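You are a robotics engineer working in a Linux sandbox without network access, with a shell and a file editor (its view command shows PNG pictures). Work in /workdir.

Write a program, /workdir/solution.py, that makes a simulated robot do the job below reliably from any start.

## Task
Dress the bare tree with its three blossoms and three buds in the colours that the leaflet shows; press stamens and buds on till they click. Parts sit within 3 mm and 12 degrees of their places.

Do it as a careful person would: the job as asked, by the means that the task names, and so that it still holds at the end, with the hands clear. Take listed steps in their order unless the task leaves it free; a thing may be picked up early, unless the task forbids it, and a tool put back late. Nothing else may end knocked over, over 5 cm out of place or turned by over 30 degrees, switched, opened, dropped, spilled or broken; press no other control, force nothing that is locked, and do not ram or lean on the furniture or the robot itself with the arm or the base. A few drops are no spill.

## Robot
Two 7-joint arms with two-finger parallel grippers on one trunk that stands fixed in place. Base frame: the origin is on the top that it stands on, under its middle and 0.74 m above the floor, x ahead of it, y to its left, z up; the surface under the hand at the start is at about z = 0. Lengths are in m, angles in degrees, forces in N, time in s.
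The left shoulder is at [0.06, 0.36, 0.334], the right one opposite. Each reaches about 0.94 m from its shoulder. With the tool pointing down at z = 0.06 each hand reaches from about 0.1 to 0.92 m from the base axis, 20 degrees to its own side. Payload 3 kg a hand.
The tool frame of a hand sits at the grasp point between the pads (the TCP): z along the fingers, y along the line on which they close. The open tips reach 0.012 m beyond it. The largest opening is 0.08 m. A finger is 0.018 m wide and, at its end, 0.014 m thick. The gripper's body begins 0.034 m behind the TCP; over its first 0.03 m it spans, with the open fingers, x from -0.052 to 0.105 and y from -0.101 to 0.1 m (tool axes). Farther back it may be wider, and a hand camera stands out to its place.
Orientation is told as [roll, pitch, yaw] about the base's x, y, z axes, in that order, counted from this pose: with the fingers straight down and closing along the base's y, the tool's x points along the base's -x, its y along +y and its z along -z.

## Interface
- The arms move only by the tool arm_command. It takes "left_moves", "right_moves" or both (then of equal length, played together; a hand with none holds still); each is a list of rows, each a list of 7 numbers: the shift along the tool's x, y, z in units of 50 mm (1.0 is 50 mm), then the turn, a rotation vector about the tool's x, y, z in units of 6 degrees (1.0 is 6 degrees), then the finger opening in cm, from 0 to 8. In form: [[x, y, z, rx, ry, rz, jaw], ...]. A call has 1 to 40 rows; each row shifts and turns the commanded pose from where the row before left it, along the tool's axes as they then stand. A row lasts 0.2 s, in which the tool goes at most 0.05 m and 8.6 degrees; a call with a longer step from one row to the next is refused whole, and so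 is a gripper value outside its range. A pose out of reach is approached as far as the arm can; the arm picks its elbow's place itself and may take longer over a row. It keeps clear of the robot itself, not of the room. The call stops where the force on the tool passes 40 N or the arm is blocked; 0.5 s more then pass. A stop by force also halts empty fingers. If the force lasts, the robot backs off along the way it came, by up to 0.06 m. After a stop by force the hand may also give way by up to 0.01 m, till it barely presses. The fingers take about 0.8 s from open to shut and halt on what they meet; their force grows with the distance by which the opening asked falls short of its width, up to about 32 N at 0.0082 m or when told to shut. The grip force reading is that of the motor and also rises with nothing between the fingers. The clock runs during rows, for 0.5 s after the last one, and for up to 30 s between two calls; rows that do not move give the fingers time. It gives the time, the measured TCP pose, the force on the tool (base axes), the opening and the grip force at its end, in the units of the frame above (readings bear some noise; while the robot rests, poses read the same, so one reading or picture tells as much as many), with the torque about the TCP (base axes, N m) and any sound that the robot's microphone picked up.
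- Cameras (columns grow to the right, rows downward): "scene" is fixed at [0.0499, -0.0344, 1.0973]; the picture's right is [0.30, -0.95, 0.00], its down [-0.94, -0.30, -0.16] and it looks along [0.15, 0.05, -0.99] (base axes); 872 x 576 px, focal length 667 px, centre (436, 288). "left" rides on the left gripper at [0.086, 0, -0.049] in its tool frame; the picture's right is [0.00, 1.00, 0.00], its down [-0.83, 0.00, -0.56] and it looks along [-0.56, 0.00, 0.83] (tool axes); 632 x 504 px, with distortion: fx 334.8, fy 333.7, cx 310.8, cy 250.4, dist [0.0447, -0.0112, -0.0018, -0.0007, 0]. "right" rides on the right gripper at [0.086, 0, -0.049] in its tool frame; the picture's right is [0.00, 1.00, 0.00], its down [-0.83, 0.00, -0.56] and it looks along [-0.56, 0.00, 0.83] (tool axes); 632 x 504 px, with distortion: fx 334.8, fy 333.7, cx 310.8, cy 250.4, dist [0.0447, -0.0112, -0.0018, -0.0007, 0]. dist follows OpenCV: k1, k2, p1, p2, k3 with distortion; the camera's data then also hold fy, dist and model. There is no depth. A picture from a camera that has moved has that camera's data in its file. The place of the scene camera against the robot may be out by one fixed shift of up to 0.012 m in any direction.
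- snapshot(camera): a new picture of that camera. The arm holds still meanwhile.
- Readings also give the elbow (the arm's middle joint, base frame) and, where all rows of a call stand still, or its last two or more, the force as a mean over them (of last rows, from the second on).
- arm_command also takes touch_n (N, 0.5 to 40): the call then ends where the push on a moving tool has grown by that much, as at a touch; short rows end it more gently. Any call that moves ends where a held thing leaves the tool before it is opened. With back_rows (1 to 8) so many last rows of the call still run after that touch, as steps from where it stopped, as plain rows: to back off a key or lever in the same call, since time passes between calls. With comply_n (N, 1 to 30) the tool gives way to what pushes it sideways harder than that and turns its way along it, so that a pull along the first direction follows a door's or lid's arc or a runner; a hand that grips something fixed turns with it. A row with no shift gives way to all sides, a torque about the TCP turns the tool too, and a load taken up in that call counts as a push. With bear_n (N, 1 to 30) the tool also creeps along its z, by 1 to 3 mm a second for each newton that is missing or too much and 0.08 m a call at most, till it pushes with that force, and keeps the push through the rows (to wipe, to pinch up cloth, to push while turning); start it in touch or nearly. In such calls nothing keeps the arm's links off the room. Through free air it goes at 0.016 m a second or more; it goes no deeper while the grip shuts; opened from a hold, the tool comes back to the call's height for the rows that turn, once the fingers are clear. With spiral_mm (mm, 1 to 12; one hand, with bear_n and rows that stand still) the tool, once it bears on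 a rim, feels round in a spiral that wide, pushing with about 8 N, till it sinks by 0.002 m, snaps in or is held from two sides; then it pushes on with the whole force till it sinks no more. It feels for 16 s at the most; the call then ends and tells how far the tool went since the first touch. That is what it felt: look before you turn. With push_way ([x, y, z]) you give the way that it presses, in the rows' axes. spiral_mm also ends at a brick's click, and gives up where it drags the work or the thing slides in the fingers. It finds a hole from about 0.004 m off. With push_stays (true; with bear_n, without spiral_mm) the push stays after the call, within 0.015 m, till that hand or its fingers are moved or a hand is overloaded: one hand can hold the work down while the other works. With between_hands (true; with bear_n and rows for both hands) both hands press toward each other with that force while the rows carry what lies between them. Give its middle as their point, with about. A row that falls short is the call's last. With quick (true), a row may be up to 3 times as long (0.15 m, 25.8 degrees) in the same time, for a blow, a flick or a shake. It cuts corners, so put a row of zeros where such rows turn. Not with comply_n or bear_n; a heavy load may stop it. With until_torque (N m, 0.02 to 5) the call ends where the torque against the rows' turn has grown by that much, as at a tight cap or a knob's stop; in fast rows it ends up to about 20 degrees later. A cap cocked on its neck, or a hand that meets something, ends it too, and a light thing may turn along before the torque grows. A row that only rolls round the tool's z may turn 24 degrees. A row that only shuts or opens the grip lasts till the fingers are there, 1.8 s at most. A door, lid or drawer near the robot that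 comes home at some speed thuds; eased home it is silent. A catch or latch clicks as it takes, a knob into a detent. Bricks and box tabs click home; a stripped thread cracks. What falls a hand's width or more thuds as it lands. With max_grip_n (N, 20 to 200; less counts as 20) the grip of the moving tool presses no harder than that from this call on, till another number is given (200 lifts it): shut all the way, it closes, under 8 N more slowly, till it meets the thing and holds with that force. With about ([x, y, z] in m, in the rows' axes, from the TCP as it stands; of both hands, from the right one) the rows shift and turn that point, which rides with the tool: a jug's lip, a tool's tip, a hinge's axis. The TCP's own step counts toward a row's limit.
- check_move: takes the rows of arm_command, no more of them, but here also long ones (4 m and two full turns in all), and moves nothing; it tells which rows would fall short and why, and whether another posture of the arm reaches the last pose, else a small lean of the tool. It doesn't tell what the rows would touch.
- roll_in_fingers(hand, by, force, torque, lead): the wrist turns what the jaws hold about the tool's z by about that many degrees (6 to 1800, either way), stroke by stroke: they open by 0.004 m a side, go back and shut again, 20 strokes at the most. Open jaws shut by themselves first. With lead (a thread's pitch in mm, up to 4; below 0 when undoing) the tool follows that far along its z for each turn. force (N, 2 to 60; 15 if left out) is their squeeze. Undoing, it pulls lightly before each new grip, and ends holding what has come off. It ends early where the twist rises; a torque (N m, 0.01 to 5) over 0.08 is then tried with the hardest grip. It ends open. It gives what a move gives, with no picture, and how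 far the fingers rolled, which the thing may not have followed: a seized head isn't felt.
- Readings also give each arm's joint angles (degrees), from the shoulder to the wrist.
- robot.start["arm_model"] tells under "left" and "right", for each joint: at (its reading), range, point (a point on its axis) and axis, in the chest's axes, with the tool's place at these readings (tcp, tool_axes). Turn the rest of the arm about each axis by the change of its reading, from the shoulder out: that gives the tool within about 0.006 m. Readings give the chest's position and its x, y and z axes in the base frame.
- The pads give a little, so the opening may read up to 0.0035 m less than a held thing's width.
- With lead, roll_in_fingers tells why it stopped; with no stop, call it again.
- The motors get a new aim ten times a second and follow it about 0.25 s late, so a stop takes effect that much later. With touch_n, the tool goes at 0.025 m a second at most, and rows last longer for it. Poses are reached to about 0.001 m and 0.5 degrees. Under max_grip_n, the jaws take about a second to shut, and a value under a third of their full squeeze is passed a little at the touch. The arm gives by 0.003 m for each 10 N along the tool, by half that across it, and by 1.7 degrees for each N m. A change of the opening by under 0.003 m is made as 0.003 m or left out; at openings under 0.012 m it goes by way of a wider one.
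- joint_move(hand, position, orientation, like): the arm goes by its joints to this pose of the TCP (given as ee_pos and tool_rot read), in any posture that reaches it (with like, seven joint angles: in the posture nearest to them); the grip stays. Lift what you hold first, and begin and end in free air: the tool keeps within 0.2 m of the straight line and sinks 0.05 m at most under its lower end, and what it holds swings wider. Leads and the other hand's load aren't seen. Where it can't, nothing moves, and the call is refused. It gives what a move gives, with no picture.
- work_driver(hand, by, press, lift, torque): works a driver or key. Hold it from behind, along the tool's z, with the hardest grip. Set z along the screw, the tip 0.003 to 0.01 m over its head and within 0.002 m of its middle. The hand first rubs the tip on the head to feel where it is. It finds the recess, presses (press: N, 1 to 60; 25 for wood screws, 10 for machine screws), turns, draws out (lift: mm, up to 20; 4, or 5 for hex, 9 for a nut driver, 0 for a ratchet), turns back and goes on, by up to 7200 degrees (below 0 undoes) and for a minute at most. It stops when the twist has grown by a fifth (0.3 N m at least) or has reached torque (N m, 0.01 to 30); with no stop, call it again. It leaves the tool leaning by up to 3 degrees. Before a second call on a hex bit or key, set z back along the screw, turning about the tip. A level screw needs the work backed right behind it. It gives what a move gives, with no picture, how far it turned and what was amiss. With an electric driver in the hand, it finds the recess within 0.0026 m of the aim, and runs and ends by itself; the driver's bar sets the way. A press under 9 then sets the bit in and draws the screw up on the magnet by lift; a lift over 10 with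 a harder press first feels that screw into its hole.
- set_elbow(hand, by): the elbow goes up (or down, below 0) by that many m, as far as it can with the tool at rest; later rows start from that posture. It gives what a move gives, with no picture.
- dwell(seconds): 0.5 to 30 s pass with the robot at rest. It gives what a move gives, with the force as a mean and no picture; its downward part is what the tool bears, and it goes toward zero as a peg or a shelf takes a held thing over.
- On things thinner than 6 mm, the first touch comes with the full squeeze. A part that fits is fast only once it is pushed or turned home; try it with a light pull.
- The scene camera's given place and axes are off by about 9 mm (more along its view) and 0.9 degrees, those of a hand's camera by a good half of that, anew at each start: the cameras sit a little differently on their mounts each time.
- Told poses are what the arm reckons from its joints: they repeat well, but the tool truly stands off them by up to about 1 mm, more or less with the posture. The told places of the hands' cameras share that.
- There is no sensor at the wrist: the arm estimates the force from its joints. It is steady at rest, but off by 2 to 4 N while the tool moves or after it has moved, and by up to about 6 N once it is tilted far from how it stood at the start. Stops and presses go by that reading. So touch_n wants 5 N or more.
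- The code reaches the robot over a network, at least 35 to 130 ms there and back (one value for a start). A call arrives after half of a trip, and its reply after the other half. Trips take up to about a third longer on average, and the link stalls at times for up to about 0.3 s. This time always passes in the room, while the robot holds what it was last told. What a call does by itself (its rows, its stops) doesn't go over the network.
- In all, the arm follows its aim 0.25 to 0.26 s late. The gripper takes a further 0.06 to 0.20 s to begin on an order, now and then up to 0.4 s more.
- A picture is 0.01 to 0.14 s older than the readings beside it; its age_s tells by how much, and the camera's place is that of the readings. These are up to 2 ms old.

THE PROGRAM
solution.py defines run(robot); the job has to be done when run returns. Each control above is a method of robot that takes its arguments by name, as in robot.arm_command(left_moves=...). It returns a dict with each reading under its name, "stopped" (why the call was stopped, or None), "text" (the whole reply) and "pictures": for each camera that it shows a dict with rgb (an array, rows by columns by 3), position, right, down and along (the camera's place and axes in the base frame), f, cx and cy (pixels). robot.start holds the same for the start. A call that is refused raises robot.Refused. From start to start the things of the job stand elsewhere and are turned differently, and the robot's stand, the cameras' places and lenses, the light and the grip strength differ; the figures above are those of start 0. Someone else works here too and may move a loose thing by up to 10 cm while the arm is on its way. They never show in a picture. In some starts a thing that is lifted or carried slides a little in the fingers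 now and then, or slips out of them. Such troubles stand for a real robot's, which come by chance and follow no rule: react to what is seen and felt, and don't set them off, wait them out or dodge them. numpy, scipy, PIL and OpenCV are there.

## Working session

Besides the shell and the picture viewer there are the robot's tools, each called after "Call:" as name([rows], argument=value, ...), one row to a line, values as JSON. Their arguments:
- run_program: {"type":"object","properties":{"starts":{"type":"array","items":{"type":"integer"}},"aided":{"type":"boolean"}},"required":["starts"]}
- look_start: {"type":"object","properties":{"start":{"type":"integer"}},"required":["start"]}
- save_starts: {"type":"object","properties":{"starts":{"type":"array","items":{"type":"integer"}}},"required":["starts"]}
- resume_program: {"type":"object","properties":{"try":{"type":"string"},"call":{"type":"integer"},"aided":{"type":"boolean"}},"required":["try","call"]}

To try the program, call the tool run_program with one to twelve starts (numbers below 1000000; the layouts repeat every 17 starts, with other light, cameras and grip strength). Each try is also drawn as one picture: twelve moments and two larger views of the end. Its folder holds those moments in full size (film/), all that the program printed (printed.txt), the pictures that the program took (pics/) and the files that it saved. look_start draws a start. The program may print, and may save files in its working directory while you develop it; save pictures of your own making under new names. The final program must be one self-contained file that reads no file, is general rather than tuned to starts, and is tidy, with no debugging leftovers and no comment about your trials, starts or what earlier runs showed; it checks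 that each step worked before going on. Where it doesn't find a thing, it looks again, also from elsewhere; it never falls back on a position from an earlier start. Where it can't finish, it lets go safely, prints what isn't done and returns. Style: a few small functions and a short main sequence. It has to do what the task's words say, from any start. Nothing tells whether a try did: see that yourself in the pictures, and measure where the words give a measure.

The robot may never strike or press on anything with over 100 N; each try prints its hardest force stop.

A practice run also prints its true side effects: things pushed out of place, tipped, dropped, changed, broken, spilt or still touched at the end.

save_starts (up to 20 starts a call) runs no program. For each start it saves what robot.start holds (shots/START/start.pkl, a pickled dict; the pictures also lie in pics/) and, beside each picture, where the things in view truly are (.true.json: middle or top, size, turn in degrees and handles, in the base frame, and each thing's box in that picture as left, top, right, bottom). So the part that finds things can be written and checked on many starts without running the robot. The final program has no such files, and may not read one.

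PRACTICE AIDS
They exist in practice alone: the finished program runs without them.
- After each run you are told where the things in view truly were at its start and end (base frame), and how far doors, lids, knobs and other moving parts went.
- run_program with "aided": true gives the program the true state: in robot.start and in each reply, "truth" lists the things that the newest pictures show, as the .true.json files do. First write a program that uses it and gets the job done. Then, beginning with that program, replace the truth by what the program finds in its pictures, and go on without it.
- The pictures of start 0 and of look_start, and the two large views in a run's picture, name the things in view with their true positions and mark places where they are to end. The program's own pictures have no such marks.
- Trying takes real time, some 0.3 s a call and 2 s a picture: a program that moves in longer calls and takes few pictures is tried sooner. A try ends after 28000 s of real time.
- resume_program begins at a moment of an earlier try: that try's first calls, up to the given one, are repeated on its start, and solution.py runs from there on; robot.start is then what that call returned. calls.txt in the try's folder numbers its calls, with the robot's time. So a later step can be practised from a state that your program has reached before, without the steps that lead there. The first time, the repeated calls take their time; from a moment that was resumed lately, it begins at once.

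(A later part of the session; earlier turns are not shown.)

```bash
cd /workdir && ls -la . src && cat mk.sh && wc -l src/* main.py && cat src/a_base.py
```

```text
.:
total 176
drwxr-xr-x  8 agent agent  4096 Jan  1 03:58 .
drwxr-xr-x 22 root  root   4096 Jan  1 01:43 ..
-rw-r--r--  1 agent agent  2025 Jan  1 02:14 base.py
-rw-r--r--  1 agent agent  3284 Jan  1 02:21 cal.py
-rw-r--r--  1 agent agent   239 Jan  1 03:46 ed.py
-rw-r--r--  1 agent agent  3414 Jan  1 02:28 exp1.py
-rw-r--r--  1 agent agent  3969 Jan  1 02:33 exp2.py
-rw-r--r--  1 agent agent  1716 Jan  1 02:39 exp3.py
-rw-r--r--  1 agent agent  1473 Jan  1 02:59 exp4.py
-rw-r--r--  1 agent agent  1204 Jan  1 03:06 exp5.py
-rw-r--r--  1 agent agent  1435 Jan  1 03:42 exp6.py
-rw-r--r--  1 agent agent   613 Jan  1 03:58 exp7.py
-rw-r--r--  1 agent agent  2069 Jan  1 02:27 geo.py
-rw-r--r--  1 agent agent  2921 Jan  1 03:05 lib.py
-rw-r--r--  1 agent agent  2862 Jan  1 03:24 main.py
-rw-r--r--  1 agent agent   144 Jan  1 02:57 mk.sh
-rw-r--r--  1 agent agent   634 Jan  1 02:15 mont.py
drwxr-xr-x  2 agent agent  4096 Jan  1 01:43 pics
-rw-r--r--  1 agent agent  3869 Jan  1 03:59 plan_test.py
drwxr-xr-x 29 agent agent  4096 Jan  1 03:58 runs
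-rw-r--r--  1 agent agent   982 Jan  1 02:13 sheet.py
drwxr-xr-x 19 agent agent  4096 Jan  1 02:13 shots
-rw-r--r--  1 agent agent   283 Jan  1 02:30 show.py
-rw-r--r--  1 agent agent 67811 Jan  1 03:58 solution.py
drwxr-xr-x  2 agent agent  4096 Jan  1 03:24 src
drwxr-xr-x  3 agent agent  4096 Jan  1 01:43 start0
-rw-r--r--  1 agent agent   591 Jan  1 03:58 t.py
drwxr-xr-x  3 agent agent  4096 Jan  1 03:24 tmp

src:
total 88
drwxr-xr-x 2 agent agent  4096 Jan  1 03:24 .
drwxr-xr-x 8 agent agent  4096 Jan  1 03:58 ..
-rw-r--r-- 1 agent agent 11992 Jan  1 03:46 a_base.py
-rw-r--r-- 1 agent agent  8993 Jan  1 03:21 b_fit.py
-rw-r--r-- 1 agent agent  2597 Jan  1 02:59 c_scene.py
-rw-r--r-- 1 agent agent  8093 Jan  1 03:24 d_parts.py
-rw-r--r-- 1 agent agent  1806 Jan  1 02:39 dev.py
-rw-r--r-- 1 agent agent 11771 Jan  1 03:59 e_world.py
-rw-r--r-- 1 agent agent  8048 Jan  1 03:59 f_look.py
-rw-r--r-- 1 agent agent  9093 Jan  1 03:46 g_grip.py
-rw-r--r-- 1 agent agent  4956 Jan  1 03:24 h_mount.py
#!/bin/bash
cat src/[a-z]_*.py src/dev.py $1 > solution.py && python -c "import ast;ast.parse(open('solution.py').read())" && wc -l solution.py
  310 src/a_base.py
  191 src/b_fit.py
   57 src/c_scene.py
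  197 src/d_parts.py
   32 src/dev.py
  235 src/e_world.py
  168 src/f_look.py
  189 src/g_grip.py
  108 src/h_mount.py
   72 main.py
 1559 total
"""Dress the blossom tree as its leaflet shows.

The hand cameras survey the table, read the leaflet and are calibrated on the pot's gravel.
Each part is then stood upright on a free spot if need be, gripped from above, measured in
the fingers and put on its peg; stamens and buds are pressed till they click.
Lengths are in metres and angles in degrees.
"""
import itertools
from dataclasses import dataclass, replace

import cv2
import numpy as np
from scipy.optimize import least_squares
from scipy.sparse.csgraph import dijkstra
from scipy.spatial.transform import Rotation

UP = np.array([0.0, 0.0, 1.0])
TOOL_DOWN = np.diag([-1.0, 1.0, -1.0])
CAMERA_AT = np.array([0.086, 0.0, -0.049])
CAMERA_LOOKS = np.array([-0.5625, 0.0, 0.8268])
TIP = 0.012


class Trouble(Exception):
    """A step did not work out; the caller looks again and tries anew."""


# ---------------------------------------------------------------- geometry

def unit(v):
    v = np.asarray(v, float)
    return v / np.linalg.norm(v, axis=-1, keepdims=True)


def length(v):
    return np.linalg.norm(v, axis=-1)


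def angle(a, b):
    return np.degrees(np.arccos(np.clip(np.sum(unit(a) * unit(b), -1), -1, 1)))


def heading(v):
    return np.degrees(np.arctan2(v[..., 1], v[..., 0]))


def wrap(degrees, period=360):
    return (degrees + period / 2) % period - period / 2


def turn(axis, degrees):
    return Rotation.from_rotvec(np.multiply.outer(np.radians(degrees), axis)).as_matrix()


def attitude(yaw, pitch=0.0, roll=0.0):
    """Tool axes; a positive pitch raises the camera's side of the hand."""
    angles = np.stack(np.broadcast_arrays(roll, pitch, yaw), -1)
    return Rotation.from_euler('xyz', angles, degrees=True).as_matrix() @ TOOL_DOWN


def turn_onto(old, new):
    """The shortest turn from one direction to another."""
    return turn(unit(np.cross(old, new) + [1e-9, 0, 0]), angle(old, new))


def frame_along(axis):
    return turn_onto(UP, axis)


def grid(*values):
    return np.stack(np.meshgrid(*values, indexing='ij'), -1).astype(float)


def table(*values):
    return grid(*values).reshape(-1, len(values))


def span(half, step):
    return step * np.arange(-round(half / step), round(half / step) + 1)


@dataclass
class Pose:
    """A place and its axes (as columns), or a stack of them."""
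    p: np.ndarray
    R: np.ndarray

    def __getitem__(self, index):
        return Pose(self.p[index], self.R[index])

    def outer(self, points):
        return np.asarray(points) @ np.swapaxes(self.R, -1, -2) + self.p[..., None, :]

    def moved(self, change):
        """Shifted by change[:3] and turned by the rotation vector change[3:], in its own axes."""
        return Pose(self.at(change[:3]), self.R @ Rotation.from_rotvec(change[3:6]).as_matrix())

    def at(self, point):
        return self.p + self.R @ np.asarray(point, float)

    def inner(self, points):
        return (points - self.p) @ self.R

    def __matmul__(self, other):
        return Pose(self.p + (self.R @ other.p[..., None])[..., 0], self.R @ other.R)

    @property
    def inverse(self):
        back = np.swapaxes(self.R, -1, -2)
        return Pose(-(back @ self.p[..., None])[..., 0], back)

    @property
    def axis(self):
        return self.R[..., 2]

    def shifted(self, by):
        return Pose(self.p + by, self.R)

    def backed(self, distance):
        return self.shifted(-distance * self.axis)


def stack(poses):
    return Pose(np.array([a.p for a in poses]), np.array([a.R for a in poses]))


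def aimed_at(target, distance, R):
    """The tool pose with these axes whose camera sees the target from that far."""
    return Pose(target - np.asarray(distance)[..., None] * (R @ CAMERA_LOOKS) - R @ CAMERA_AT, R)


class Picture:
    """One picture with its camera; `mount` corrects the told place and axes of that camera."""

    def __init__(self, data, mount=np.zeros(6), gains=1):
        self.rgb = cv2.GaussianBlur(np.asarray(data['rgb'], np.float32), (0, 0), 0.6) * gains
        self.focus = np.array([data['f'], data.get('fy', data['f'])])
        self.middle = np.array([data['cx'], data['cy']])
        self.dist = np.array(data.get('dist', np.zeros(5)), float)
        axes = np.column_stack([data['right'], data['down'], data['along']])
        self.told = Pose(np.array(data['position']), Rotation.from_matrix(axes).as_matrix())
        self.camera = self.told.moved(mount)

    def project(self, points):
        q = self.camera.inner(np.asarray(points))
        x, y = np.moveaxis(np.clip(q[..., :2] / np.maximum(q[..., 2:], 1e-3), -1.6, 1.6), -1, 0)
        r, (k1, k2, p1, p2, k3) = x * x + y * y, self.dist
        gain = 1 + r * (k1 + r * (k2 + r * k3))
        bent = [x * gain + 2 * p1 * x * y + p2 * (r + 2 * x * x), y * gain + p1 * (r + 2 * y * y) + 2 * p2 * x * y]
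        return np.stack(bent, -1) * self.focus + self.middle

    def bearings(self, pixels):
        """Rays through the pixels, in the camera's axes."""
        flat = (np.asarray(pixels, float).reshape(-1, 1, 2) - self.middle) / self.focus
        flat = cv2.undistortPoints(flat, np.eye(3), self.dist)[:, 0]
        return np.c_[flat, np.ones(len(flat))]

    def meet(self, bearings, height):
        rays = bearings @ self.camera.R.T
        return self.camera.p + rays * ((height - self.camera.p[2]) / np.minimum(rays[:, 2:], -1e-3))

    def on_level(self, pixels, height):
        return self.meet(self.bearings(pixels), height)

    def shows(self, pixels, margin=2):
        return np.all((pixels > margin) & (pixels < np.array(self.rgb.shape[1::-1]) - 1 - margin), -1)

    def sample(self, points):
        """The colours at a two-dimensional array of places."""
        return lookup(self.rgb, self.project(points))


def lookup(image, pixels):
    return cv2.remap(image, pixels.astype(np.float32), None, cv2.INTER_LINEAR, borderMode=cv2.BORDER_REPLICATE)


# ---------------------------------------------------------------- arms

class Chain:
    """The joints of one arm, from the robot's own model; all methods take stacks."""

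    def __init__(self, start, name):
        model = start['arm_model'][name]
        chest = Pose(np.array(start['chest position']), np.array(start['chest axes']).T)
        self.rest = np.array(model['at'])
        self.low, self.high = np.array(model['range']).T
        self.points = chest.outer(model['point'])
        self.axes = unit(model['axis']) @ chest.R.T
        self.tool = Pose(chest.at(model['tcp']), chest.R @ np.array(model['tool_axes']).T)
        self.shoulder = self.points[0]
        self.sense = np.sign(self.axes[0, 2])

    def forward(self, joints):
        """Joint places, joint axes and tool poses."""
        R, shift, points, axes = np.tile(np.eye(3), (len(joints), 1, 1)), np.zeros((len(joints), 3)), [], []
        for point, axis, change in zip(self.points, self.axes, (joints - self.rest).T):
            points.append(R @ point + shift)
            axes.append(R @ axis)
            R = R @ turn(axis, change)
            shift = points[-1] - R @ point
        return np.stack(points, 1), np.stack(axes, 1), Pose(R @ self.tool.p + shift, R @ self.tool.R)

    def guess(self, poses):
        bearing = heading(poses.backed(0.2).p - self.shoulder)
        twist = self.sense * (bearing - heading(poses.R[..., 1]) + 90)
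        middle = (self.low[6] + self.high[6]) / 2
        joints = np.tile([0.0, 5, 0, 135, 0, 45, 0], (len(bearing), 1))
        joints[:, 0], joints[:, 6] = self.sense * bearing, middle + wrap(twist - middle)
        return joints

    def solve(self, poses, seed=None):
        """Joint angles with the elbow up and away from the limits, and whether they reach."""
        joints = self.guess(poses) if seed is None else np.array(np.broadcast_to(seed, (len(poses.p), 7)))
        tidy = np.array([0, 0, 1.0, 0, 0.4, 0, 0]) * 1e-4
        for step in range(40):
            points, axes, tool = self.forward(joints)
            twist = Rotation.from_matrix(poses.R @ tool.R.transpose(0, 2, 1)).as_rotvec()
            miss = np.c_[poses.p - tool.p, 0.3 * twist]
            slope = np.concatenate([np.cross(axes, tool.p[:, None] - points), 0.3 * axes], 2)
            over = joints - np.clip(joints, self.low + 12, self.high - 12)
            limit, ease = 2e-3 * (over != 0), 1.0 if step < 30 else 0.01
            stiff = ease * (tidy + limit) + 1e-3
            pull = (slope @ miss[..., None])[..., 0] - ease * np.radians(tidy * joints + limit * over)
            normal = slope @ slope.transpose(0, 2, 1) + stiff[:, None] * np.eye(7)
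            change = np.degrees(np.linalg.solve(normal, pull[..., None])[..., 0])
            change /= np.maximum(1, abs(change).max(1, keepdims=True) / 20)
            joints = np.clip(joints + change, self.low + 3, self.high - 3)
        return joints, length(miss) < 0.001


class Arm:
    """Commands for one hand. `state` is the newest reply, which both arms share."""

    def __init__(self, robot, name, state):
        self.robot, self.name, self.state = robot, name, state
        self.chain = Chain(robot.start, name)
        self.side = np.sign(self.chain.shoulder[1])
        self.aim, self.jaw, self.load = self.pose, self.width, None
        self.mount, self.gains, self.dead_ends = np.zeros(6), 1, []
        self.parking = Pose(np.array([0.4, 0.4 * self.side, 0.62]), attitude(0))
        self.parked_joints = self.chain.solve(stack([self.parking]))[0]

    def read(self, key):
        return np.array(self.state[f'{self.name}_{key}'], float)

    @property
    def pose(self):
        return Pose(self.read('ee_pos'), attitude(*self.read('tool_rot')[::-1]))

    @property
    def joints(self):
        return self.read('joint angles')

    @property
    def width(self):
        return float(self.read('width'))

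    @property
    def push(self):
        return self.read('ft_force')[2]

    def arrived(self, goal):
        now = self.pose
        return length(now.p - goal.p) < 0.004 and max(angle(now.R.T, goal.R.T)) < 3

    def note(self, reply, goal):
        self.state.update(reply, heard=reply.get('heard'))
        self.aim = goal if not reply['stopped'] and self.arrived(goal) else self.pose

    def command(self, rows, goal, **options):
        moves = [[*map(float, row), float(np.clip(self.jaw * 100, 0, 8))] for row in rows]
        self.note(self.robot.arm_command(**{f'{self.name}_moves': moves}, **options), goal)

    def glide(self, goal, step=0.012, **options):
        """Move along a straight line; tells whether the tool got there."""
        start = self.aim
        twist = Rotation.from_matrix(start.R.T @ goal.R).as_rotvec(degrees=True)
        count = int(np.clip(np.ceil(max(length(goal.p - start.p) / step, length(twist) / 4)), 1, 40))
        rows = []
        for i in range(count):
            R = start.R @ Rotation.from_rotvec(twist * i / count, degrees=True).as_matrix()
            rows.append([*(R.T @ (goal.p - start.p) / count / 0.05), *(twist / count / 6)])
        self.command(rows, goal, **options)
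        return not self.state['stopped'] and self.arrived(goal)

    def swing(self, goal, joints):
        """Move by the joints; tells whether the tool got there."""
        angles = Rotation.from_matrix(goal.R @ TOOL_DOWN).as_euler('xyz', degrees=True)
        try:
            reply = self.robot.joint_move(hand=self.name, position=goal.p.tolist(),
                                          orientation=angles.tolist(), like=joints.tolist())
        except self.robot.Refused:
            self.dead_ends.append(joints)
            return False
        self.note(reply, goal)
        return not reply['stopped'] and self.arrived(goal)

    def set_jaw(self, width):
        self.jaw = width
        self.command([np.zeros(6)], self.aim)

    def snap(self):
        return self.robot.snapshot(camera=self.name)['pictures'][self.name]

    def develop(self, shot):
        return Picture(shot, self.mount, self.gains)

    def look(self):
        return self.develop(self.snap())
```

```bash
cd /workdir && cat src/b_fit.py src/c_scene.py src/d_parts.py
```

```text
# ---------------------------------------------------------------- fitting shapes to pictures

def tints(rgb):
    """Red and blue against green, as logarithms that shade leaves nearly alone."""
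    red, green, blue = np.moveaxis(np.log(rgb + 6), -1, 0)
    return red - green, blue - green


def blueness(rgb):
    red, blue = tints(rgb)
    return blue - red


def greenness(rgb):
    return -np.maximum(*tints(rgb))


def turned_body(profile):
    """Points on a body of revolution about z, from (radius, height) pairs."""
    radius, height = np.repeat(profile, 48, 0).T
    around = np.tile(np.arange(48) * np.pi / 24, len(profile))
    return np.c_[radius * np.cos(around), radius * np.sin(around), height]


def corners(half):
    return table([-1, 1], [-1, 1], [-1, 1]) * half


def outline(picture, points):
    """Evenly spread places on the silhouette of a convex body, and their outward normals."""
    pixels = picture.project(points)
    hull = cv2.convexHull(pixels.astype(np.float32), returnPoints=False)[:, 0]
    chords = pixels[np.roll(hull, -1)] - pixels[hull] + 1e-9
    run = np.r_[0, np.cumsum(length(chords))]
    stops = np.linspace(0, run[-1], int(np.clip(run[-1] / 1.5, 12, 240)), endpoint=False)
    k = np.searchsorted(run, stops, 'right') - 1
    share = ((stops - run[k]) / length(chords[k]))[:, None]
    return points[hull[k]] * (1 - share) + points[np.roll(hull, -1)[k]] * share, unit(chords[k, ::-1] * [1, -1])


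def edges(picture, score, pixels, normals, reach):
    """How far along each normal the score falls most steeply, and by how much."""
    steps = span(reach + 2, 0.5)
    values = score(lookup(picture.rgb, pixels[:, None] + steps[:, None] * normals[:, None]))
    falls = values[:, :-6] - values[:, 6:]
    k, i = np.argmax(falls[:, 1:-1], 1) + 1, np.arange(len(pixels))
    before, fall, after = falls[i, k - 1], falls[i, k], falls[i, k + 1]
    fine = np.clip((before - after) / np.minimum(before - 2 * fall + after, -1e-6), -2, 2) / 4
    return steps[3:-3][k] + fine, np.where(picture.shows(pixels), fall, 0)


def fit_outline(pictures, bodies, score, contrast, start, spread, reaches=(8, 5, 3, 2, 1.5)):
    """Move a thing made of convex bodies till its silhouette lies on the score's edges.

    `spread` is the likely error of `start` along and about its own axes. Gives the pose and
    the share of the silhouette that found an edge.
    """
    change, prior = np.zeros(6), np.diag(1 / np.r_[spread[:3], np.radians(spread[3:])].clip(1e-7) ** 2)
    for reach in reaches:
        pose, slopes, gaps, seen = start.moved(change), [], [], []
        nudged = stack([start.moved(change + 1e-5 * step) for step in np.eye(6)])
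        for picture, body in itertools.product(pictures, bodies):
            points, normals = outline(picture, pose.outer(body))
            pixels = picture.project(points)
            gap, fall = edges(picture, score, pixels, normals, reach)
            motion = picture.project(nudged.outer(pose.inner(points))) - pixels
            slopes.append((np.sum(motion * normals, -1).T / 1e-5)[fall > contrast])
            gaps.append(gap[fall > contrast])
            seen.append(picture.shows(pixels).sum())
        slope, gap, step = np.concatenate(slopes), np.concatenate(gaps), np.zeros(6)
        for _ in range(4):
            weighted = 0.5 * slope.T / (1 + ((gap - slope @ step) / (0.3 * reach)) ** 2)
            step = np.linalg.solve(weighted @ slope + prior, weighted @ gap - prior @ change)
        change = change + step
    return start.moved(change), np.sum(abs(gap - slope @ step) < 0.8) / max(sum(seen), 20)


# ---------------------------------------------------------------- the tree

GRAVEL_HALF = np.array([0.057, 0.122, 0.0])
GRAVEL_LEVEL = 0.046


def level_pose(x, y, z, yaw=0.0):
    return Pose(np.array([x, y, z], float), turn(UP, yaw))


def in_plain_view(picture, pixels):
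    """Which pixels lie in the picture and off the open fingers."""
    return picture.shows(pixels) & ((pixels[..., 1] < 365) | (abs(pixels[..., 0] - picture.middle[0]) < 125))


def top_view(picture, places):
    """The colours on a grid of places, and which of them are in plain view."""
    pixels = picture.project(places)
    return lookup(picture.rgb, pixels), in_plain_view(picture, pixels)


def best_rectangle(evidence, places, half, yaws):
    """The level pose of the rectangle that has most evidence inside and least around it."""
    step = places[1, 0, 0] - places[0, 0, 0]
    offsets = grid(*[span(length(half) + 0.03, step)] * 2, [0])[:, :, 0]
    found = []
    for yaw in yaws:
        beyond = np.max(abs(offsets @ turn(UP, yaw))[..., :2] - half[:2], -1)
        inside, around = beyond < 0, (beyond > 0) & (beyond < 0.03)
        response = cv2.filter2D(evidence, -1, inside / inside.sum() - around / around.sum(),
                                borderType=cv2.BORDER_CONSTANT)
        found.append((response.max(), yaw, *places.reshape(-1, 3)[response.argmax()]))
    response, yaw, *place = max(found)
    return level_pose(*place, yaw), response


def find_pot(pictures):
    """The pose of the speckled gravel bed, or None."""
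    places = grid(span(0.36, 0.002) + 0.35, span(0.55, 0.002), [GRAVEL_LEVEL])[:, :, 0]
    speckled, seen = 0, 0.01
    for picture in pictures:
        colours, shown = top_view(picture, places)
        light = np.log(colours.sum(-1) + 20)
        grain = cv2.medianBlur(abs(light - cv2.blur(light, (5, 5))), 5)
        speckled, seen = speckled + (grain > 0.05) * shown, seen + shown
    pot, response = best_rectangle(speckled / seen, places, GRAVEL_HALF, range(-90, 90, 5))
    return pot if response > 0.3 else None


def fit_pot(pictures, pot):
    return fit_outline(pictures, [corners(GRAVEL_HALF)], lambda rgb: -blueness(rgb), 0.2, pot,
                       [0.02, 0.02, 0, 0, 0, 5], (24, 16, 10, 6, 3, 2))


def pebbles(picture, pot, margin=0.015):
    """Bearings and descriptors of marks on the gravel."""
    places = pot.outer(grid(*[span(half + margin, 0.0004) for half in GRAVEL_HALF[:2]], [0])[:, :, 0])
    colours, shown = top_view(picture, places)
    grey = np.clip(colours.mean(-1), 0, 255).astype(np.uint8)
    marks, descriptors = cv2.SIFT_create(contrastThreshold=0.03).detectAndCompute(grey, shown.astype(np.uint8))
    if len(marks) < 10:
        return np.zeros((0, 3)), np.zeros((0, 128), np.float32)
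    return picture.bearings(picture.project(lookup(places, cv2.KeyPoint_convert(marks)[None])[0])), descriptors


def landmarks(picture, pot):
    """The marks on the gravel with their places in the pot's frame."""
    rays, signs = pebbles(picture, pot, -0.003)
    return pot.inner(picture.meet(rays, pot.p[2])), signs


def pair_up(first, second):
    pairs = cv2.BFMatcher().knnMatch(first, second, k=2) if min(len(first), len(second)) > 1 else []
    return np.array([(a.queryIdx, a.trainIdx) for a, b in pairs if a.distance < 0.7 * b.distance], int).reshape(-1, 2).T


def calibrate(pictures, pot):
    """The camera's mount and the gravel's level that make all views of the gravel agree."""
    marks, links = [pebbles(picture, pot) for picture in pictures], []
    for (one, (rays, signs)), (two, (others, counter)) in itertools.combinations(zip(pictures, marks), 2):
        i, k = pair_up(signs, counter)
        if len(i) >= 15:
            flat = [1000 * picture.meet(b, pot.p[2])[:, :2] for picture, b in ((one, rays[i]), (two, others[k]))]
            agree = cv2.findHomography(*flat, cv2.RANSAC, 0.5)[1][:, 0] > 0
            links += [(one, rays[i][agree], two, others[k][agree])] if agree.sum() >= 12 else []
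    if len(links) < 6:
        raise Trouble('the gravel is not seen well enough to calibrate a camera')

    def gaps(x):
        for picture in pictures:
            picture.camera = picture.told.moved(x)
        return np.concatenate([one.meet(a, x[6]) - two.meet(b, x[6]) for one, a, two, b in links])[:, :2].ravel()

    best = least_squares(gaps, np.r_[np.zeros(6), pot.p[2]], loss='soft_l1', f_scale=0.0003, x_scale=0.001).x
    gaps(best)
    return best[:6], best[6]


def track(picture, pot, marks):
    """The pot's pose as this one picture shows it, from the landmarks on its gravel."""
    rays, signs = pebbles(picture, pot, 0.03)
    pairs = [(pair_up(signs, known), places) for places, known in marks]
    rays, places = np.concatenate([rays[i] for (i, _), _ in pairs]), np.concatenate([p[k] for (_, k), p in pairs])
    flat = [1000 * points[:, :2] for points in (places, picture.meet(rays, pot.p[2]))]
    agree = cv2.estimateAffinePartial2D(*flat, ransacReprojThreshold=1)[1][:, 0] > 0 if len(rays) > 30 else []
    if sum(agree) < 30:
        raise Trouble('the gravel is not where it was')

    def gaps(x):
        seen = picture.camera.inner(pot.moved(x).outer(places[agree]))
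        return np.r_[(seen / seen[:, 2:] - rays[agree])[:, :2].ravel(), x[2], 0.2 * x[3:5]]

    return pot.moved(least_squares(gaps, np.zeros(6), loss='soft_l1', f_scale=0.002, x_scale=0.001).x)

# ---------------------------------------------------------------- board and leaflet

BOARD_HALF = np.array([0.15, 0.38, 0.0])
BOARD_LEVEL = 0.009
PANEL_LEVEL = 0.059
PANEL_SCALE = 0.548
PAGE = turn([0, 1, 0], -60)


def blobs(mask, least, closing=1):
    """The convex hulls of the mask's patches that cover at least so many pixels."""
    mask = cv2.morphologyEx(mask.astype(np.uint8), cv2.MORPH_CLOSE, np.ones((closing, closing)))
    hulls = map(cv2.convexHull, cv2.findContours(mask, cv2.RETR_EXTERNAL, cv2.CHAIN_APPROX_SIMPLE)[0])
    return [hull for hull in hulls if cv2.contourArea(hull) >= least]


def middle_of(hull):
    moments = cv2.moments(hull)
    return np.array([moments['m10'], moments['m01']]) / moments['m00']


def find_board(pictures, pot):
    """The pose of the grey board under the pot."""
    places = grid(span(0.3, 0.005) + pot.p[0], span(0.65, 0.005) + pot.p[1], [BOARD_LEVEL])[:, :, 0]
    grey, seen = 0, 0.01
    for picture in pictures:
        colours, shown = top_view(picture, places)
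        grey, seen = grey + (blueness(colours) > -0.3) * shown, seen + shown
    board = best_rectangle(grey / seen, places, BOARD_HALF, heading(pot.R[:, 0]) + span(6, 3))[0]
    return fit_outline(pictures, [corners(BOARD_HALF)], blueness, 0.1, board, [0.02, 0.02, 0, 0, 0, 3], (16, 8, 4, 2))[0]


def grey_balance(pictures, board):
    """Gains that make the board look neutral to the camera that took these pictures."""
    places = board.outer(table(span(0.13, 0.01), np.r_[span(0.09, 0.01) - 0.26, span(0.09, 0.01) + 0.26], [0]))
    views = [top_view(picture, places[None]) for picture in pictures]
    colours = np.concatenate([colours[shown] for colours, shown in views]) + 1
    return np.median(colours[:, 1:2] / colours, 0).astype(np.float32)


def fit_panel(pictures, start):
    frame = corners([0.0342, 0.0685, 0]) @ PAGE.T
    return fit_outline(pictures, [frame], lambda rgb: -np.log(rgb[..., 0] + 6), 0.4, start,
                       [0.02, 0.02, 0.002, 0, 0, 10], (14, 9, 5, 3, 2, 1.5))


def find_panel(pictures, pot):
    """The level pose at the middle of the leaflet's blue-framed view from above, or None."""
    fits = []
    for picture in pictures:
        for hull in blobs(blueness(picture.rgb) > 0.2, 1200, 9):
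            place = picture.on_level(middle_of(hull), PANEL_LEVEL)[0]
            if pot.inner(place)[0] > 0.1 and picture.shows(hull).all():
                fits.append(fit_panel([picture], Pose(place, pot.R)))
    panel, support = max(fits, key=lambda fit: fit[1], default=(None, 0))
    return panel if support > 0.6 else None

# ---------------------------------------------------------------- parts

@dataclass(frozen=True)
class Kind:
    """A sort of part."""
    name: str
    family: str
    profile: tuple     # (radius, height) pairs
    hold: float        # the height at which it is gripped when it stands
    side_hold: float   # the same when it lies
    steady: float      # the tilt from which it still falls upright
    rise: float        # how high its base sits over its peg's seat

    @property
    def radius(self):
        return max(radius for radius, _ in self.profile)

    @property
    def height(self):
        return self.profile[-1][1]

    @property
    def body(self):
        return turned_body(self.profile)


HUB_HEIGHT = 0.0082
LARGE = Kind('large ring', 'ring', ((0.010, 0), (0.021, 0.005), (0.028, 0.014), (0.028, 0.018)), 0.019, 0.017, 104, 0)
SMALL = Kind('small ring', 'ring', ((0.008, 0), (0.015, 0.004), (0.0195, 0.011), (0.0195, 0.015)),
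             0.018, 0.014, 104, HUB_HEIGHT)
STAMEN = Kind('stamen', 'stamen', ((0.0069, 0), (0.0068, 0.0218)), 0.021, 0.016, 19, 0.018)
BUD = Kind('bud', 'bud', ((0.0074, 0), (0.0096, 0.004), (0.0104, 0.008), (0.0106, 0.016), (0.0083, 0.024), (0.0021, 0.0307)),
           0.018, 0.017, 19, 0)
HUB_TOP = turned_body([(0.0078, HUB_HEIGHT)])


@dataclass(eq=False)
class Part:
    """A part whose pose has its origin in the middle of its base."""
    kind: Kind
    colour: str
    pose: Pose
    sure: bool = False

    @property
    def middle(self):
        return self.pose.at([0, 0, self.kind.height / 2])

    @property
    def tilt(self):
        return angle(self.pose.axis, UP)

    def __str__(self):
        return f'{self.colour} {self.kind.name}'


@dataclass(frozen=True)
class Job:
    """A part that is to sit on a peg."""
    peg: int
    kind: Kind
    colour: str

    def fits(self, part):
        return (part.kind, part.colour) == (self.kind, self.colour)

    def __str__(self):
        return f'{self.colour} {self.kind.name} on peg {self.peg + 1}'


def standing(kind, middle, axis=UP):
    return Pose(middle - axis * kind.height / 2, frame_along(axis))


def limeness(rgb):
    """Naught for wood, board and paper; above it for hubs and stamens, below it for pink and red."""
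    red, blue = tints(rgb)
    return -blue - 1.5 * red


def petal_colour(colours):
    red, blue = tints(np.median(colours.reshape(-1, 3), 0))
    return 'white' if red < 0.35 else 'pink' if blue > 0.13 * red else 'red'


def circle(pose, radius, count=40):
    around = np.arange(count) * 2 * np.pi / count
    return pose.outer(radius * np.c_[np.cos(around), np.sin(around), np.zeros(count)])


def petal_reach(picture, top, radius, slack):
    """How far the petals reach all round the z axis of `top`, sought about the given radius."""
    inside, near, far = (picture.project(circle(top, r)) for r in (radius - slack - 0.002, radius, radius + 0.001))
    petal = np.log(np.median(lookup(picture.rgb, inside[None])[0], 0) + 6)

    def likeness(rgb):
        change = np.log(rgb + 6) - petal
        return -abs(change.mean(-1)) - 4 * change.std(-1)

    scale = length(far - near) / 0.001
    return radius + edges(picture, likeness, near, unit(far - near), slack * scale.mean())[0] / scale


def ring_at(picture, hub):
    """The ring round a hub that is seen at this place."""
    facing = Pose(hub, frame_along(unit(picture.camera.p - hub)))
    reach = np.percentile(petal_reach(picture, facing, 0.023, 0.008), 65)
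    colour = petal_colour(picture.sample(circle(facing, 0.0125)[None]))
    return Part(LARGE if reach > 0.0232 else SMALL, colour, Pose(hub - HUB_HEIGHT * UP, np.eye(3)))


def sightings(picture, rest):
    """The parts in a picture, roughly placed; `rest` tells where a ray meets a loose part."""
    rgb = cv2.GaussianBlur(picture.rgb, (0, 0), 0.8)
    (red, blue), lime = tints(rgb), limeness(rgb)
    yellow = (blue < -0.55) & (red > 0) & (lime > 0.25)
    pale = (lime > 0.14) & ~cv2.dilate(np.uint8(yellow | (red < -0.2)), np.ones((5, 5))).astype(bool)
    hubs, parts = [], []
    for mark, mask in (('hub', cv2.medianBlur(np.uint8(pale), 3)), ('yellow', yellow), ('rosy', lime < -0.7)):
        for hull in blobs(mask, 30, 3):
            place = rest(picture, middle_of(hull)) if in_plain_view(picture, hull[:, 0]).all() else None
            if place is None:
                continue
            rays = unit(picture.bearings(hull))
            size = length(place - picture.camera.p) * length(rays[:, None] - rays).max()
            if mark == 'hub' and 0.010 < size < 0.026 and cv2.contourArea(hull) > 0.04 * cv2.arcLength(hull, True) ** 2:
                hubs.append(middle_of(hull))
                parts.append(ring_at(picture, place))
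            elif mark == 'yellow' and 0.011 < size < 0.05:
                parts.append(Part(STAMEN, 'yellow', standing(STAMEN, place)))
            elif mark == 'rosy' and 0.015 < size < 0.07 and all(cv2.pointPolygonTest(hull, hub, True) < -2 for hub in hubs):
                colour = petal_colour(lookup(rgb, (hull + middle_of(hull)) / 2))
                kind = BUD if size < 0.032 and colour == 'pink' else SMALL if size < 0.047 else LARGE
                parts += [Part(kind, colour, standing(kind, place))] if colour != 'white' else []
    return parts


def hubness(rgb):
    return np.clip(limeness(rgb), 0, 0.25) + 0.5 * np.log(rgb[..., 1] + 30)


def yellowness(rgb):
    return (rgb[..., 0] - rgb[..., 2]) / (rgb[..., 0].mean(1, keepdims=True) + 20)


def budness(rgb):
    """Pink or green, with the seam between the two closed up."""
    return cv2.morphologyEx(np.clip(abs(limeness(rgb)), 0, 1.2), cv2.MORPH_CLOSE, np.ones((1, 9)))


LOOKS = {'ring': (hubness, 0.08), 'stamen': (yellowness, 0.12), 'bud': (budness, 0.25)}


def fit_part(pictures, kind, pivot, starts, spread, **options):
    """The best fit from some first guesses at the part's pose; `spread` counts in the pivot's frame."""
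    body = HUB_TOP if kind.family == 'ring' else kind.body
    fits = []
    for start in starts:
        inner = pivot.inverse @ start
        pose, support = fit_outline(pictures, [inner.outer(body)], *LOOKS[kind.family], pivot, spread, **options)
        fits.append((pose @ inner, support))
    return max(fits, key=lambda fit: fit[1])


def beads(pictures, pose):
    """How orange the rim of a stamen is at the end that the pose takes for its top."""
    rim = circle(pose @ Pose(0.021 * UP, np.eye(3)), 0.0058)
    return sum(np.sort(tints(picture.sample(rim[None])[0])[0])[-14:].mean() for picture in pictures)


def crossing(pictures, places):
    """The point nearest to the rays from the cameras through these places, and its distance from them."""
    eyes = np.array([picture.camera.p for picture in pictures])
    rays = unit(np.array(places) - eyes)
    across = np.eye(3) - rays[:, :, None] * rays[:, None]
    point = np.linalg.solve(across.sum(0), np.einsum('kij,kj->i', across, eyes))
    return point, length(np.einsum('kij,kj->ki', across, point - eyes)).max()


def measure(pictures, seen):
    """The exact pose of a part from its sightings in some pictures, or None if they do not agree."""
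    kind, ring = seen[0].kind, seen[0].kind.family == 'ring'
    mark = HUB_HEIGHT if ring else kind.height / 2
    point, miss = crossing(pictures, [part.pose.at(mark * UP) for part in seen])
    if miss > 0.006:
        return None
    leans = [(0, 0)] + [(lean, way) for lean in ((40,) if ring else (90,)) for way in range(0, 360, 60 if ring else 30)]
    frames = [turn(UP, way) @ turn([0, 1, 0], lean) for lean, way in leans + ([] if ring else [(180, 0)])]
    starts = [Pose(point - mark * R[:, 2], R) for R in frames]
    pose, support = fit_part(pictures, kind, Pose(point, np.eye(3)), starts, [0.005] * 3 + [30] * 3)
    if kind is STAMEN:
        ends = [pose, pose @ Pose(kind.height * UP, turn([1, 0, 0], 180))]
        pose = max(ends, key=lambda end: beads(pictures, end))
    print('measure', kind.name, round(miss*1000,1), round(support,2))
    return Part(kind, seen[0].colour, pose, True) if support >= 0.5 else None
```

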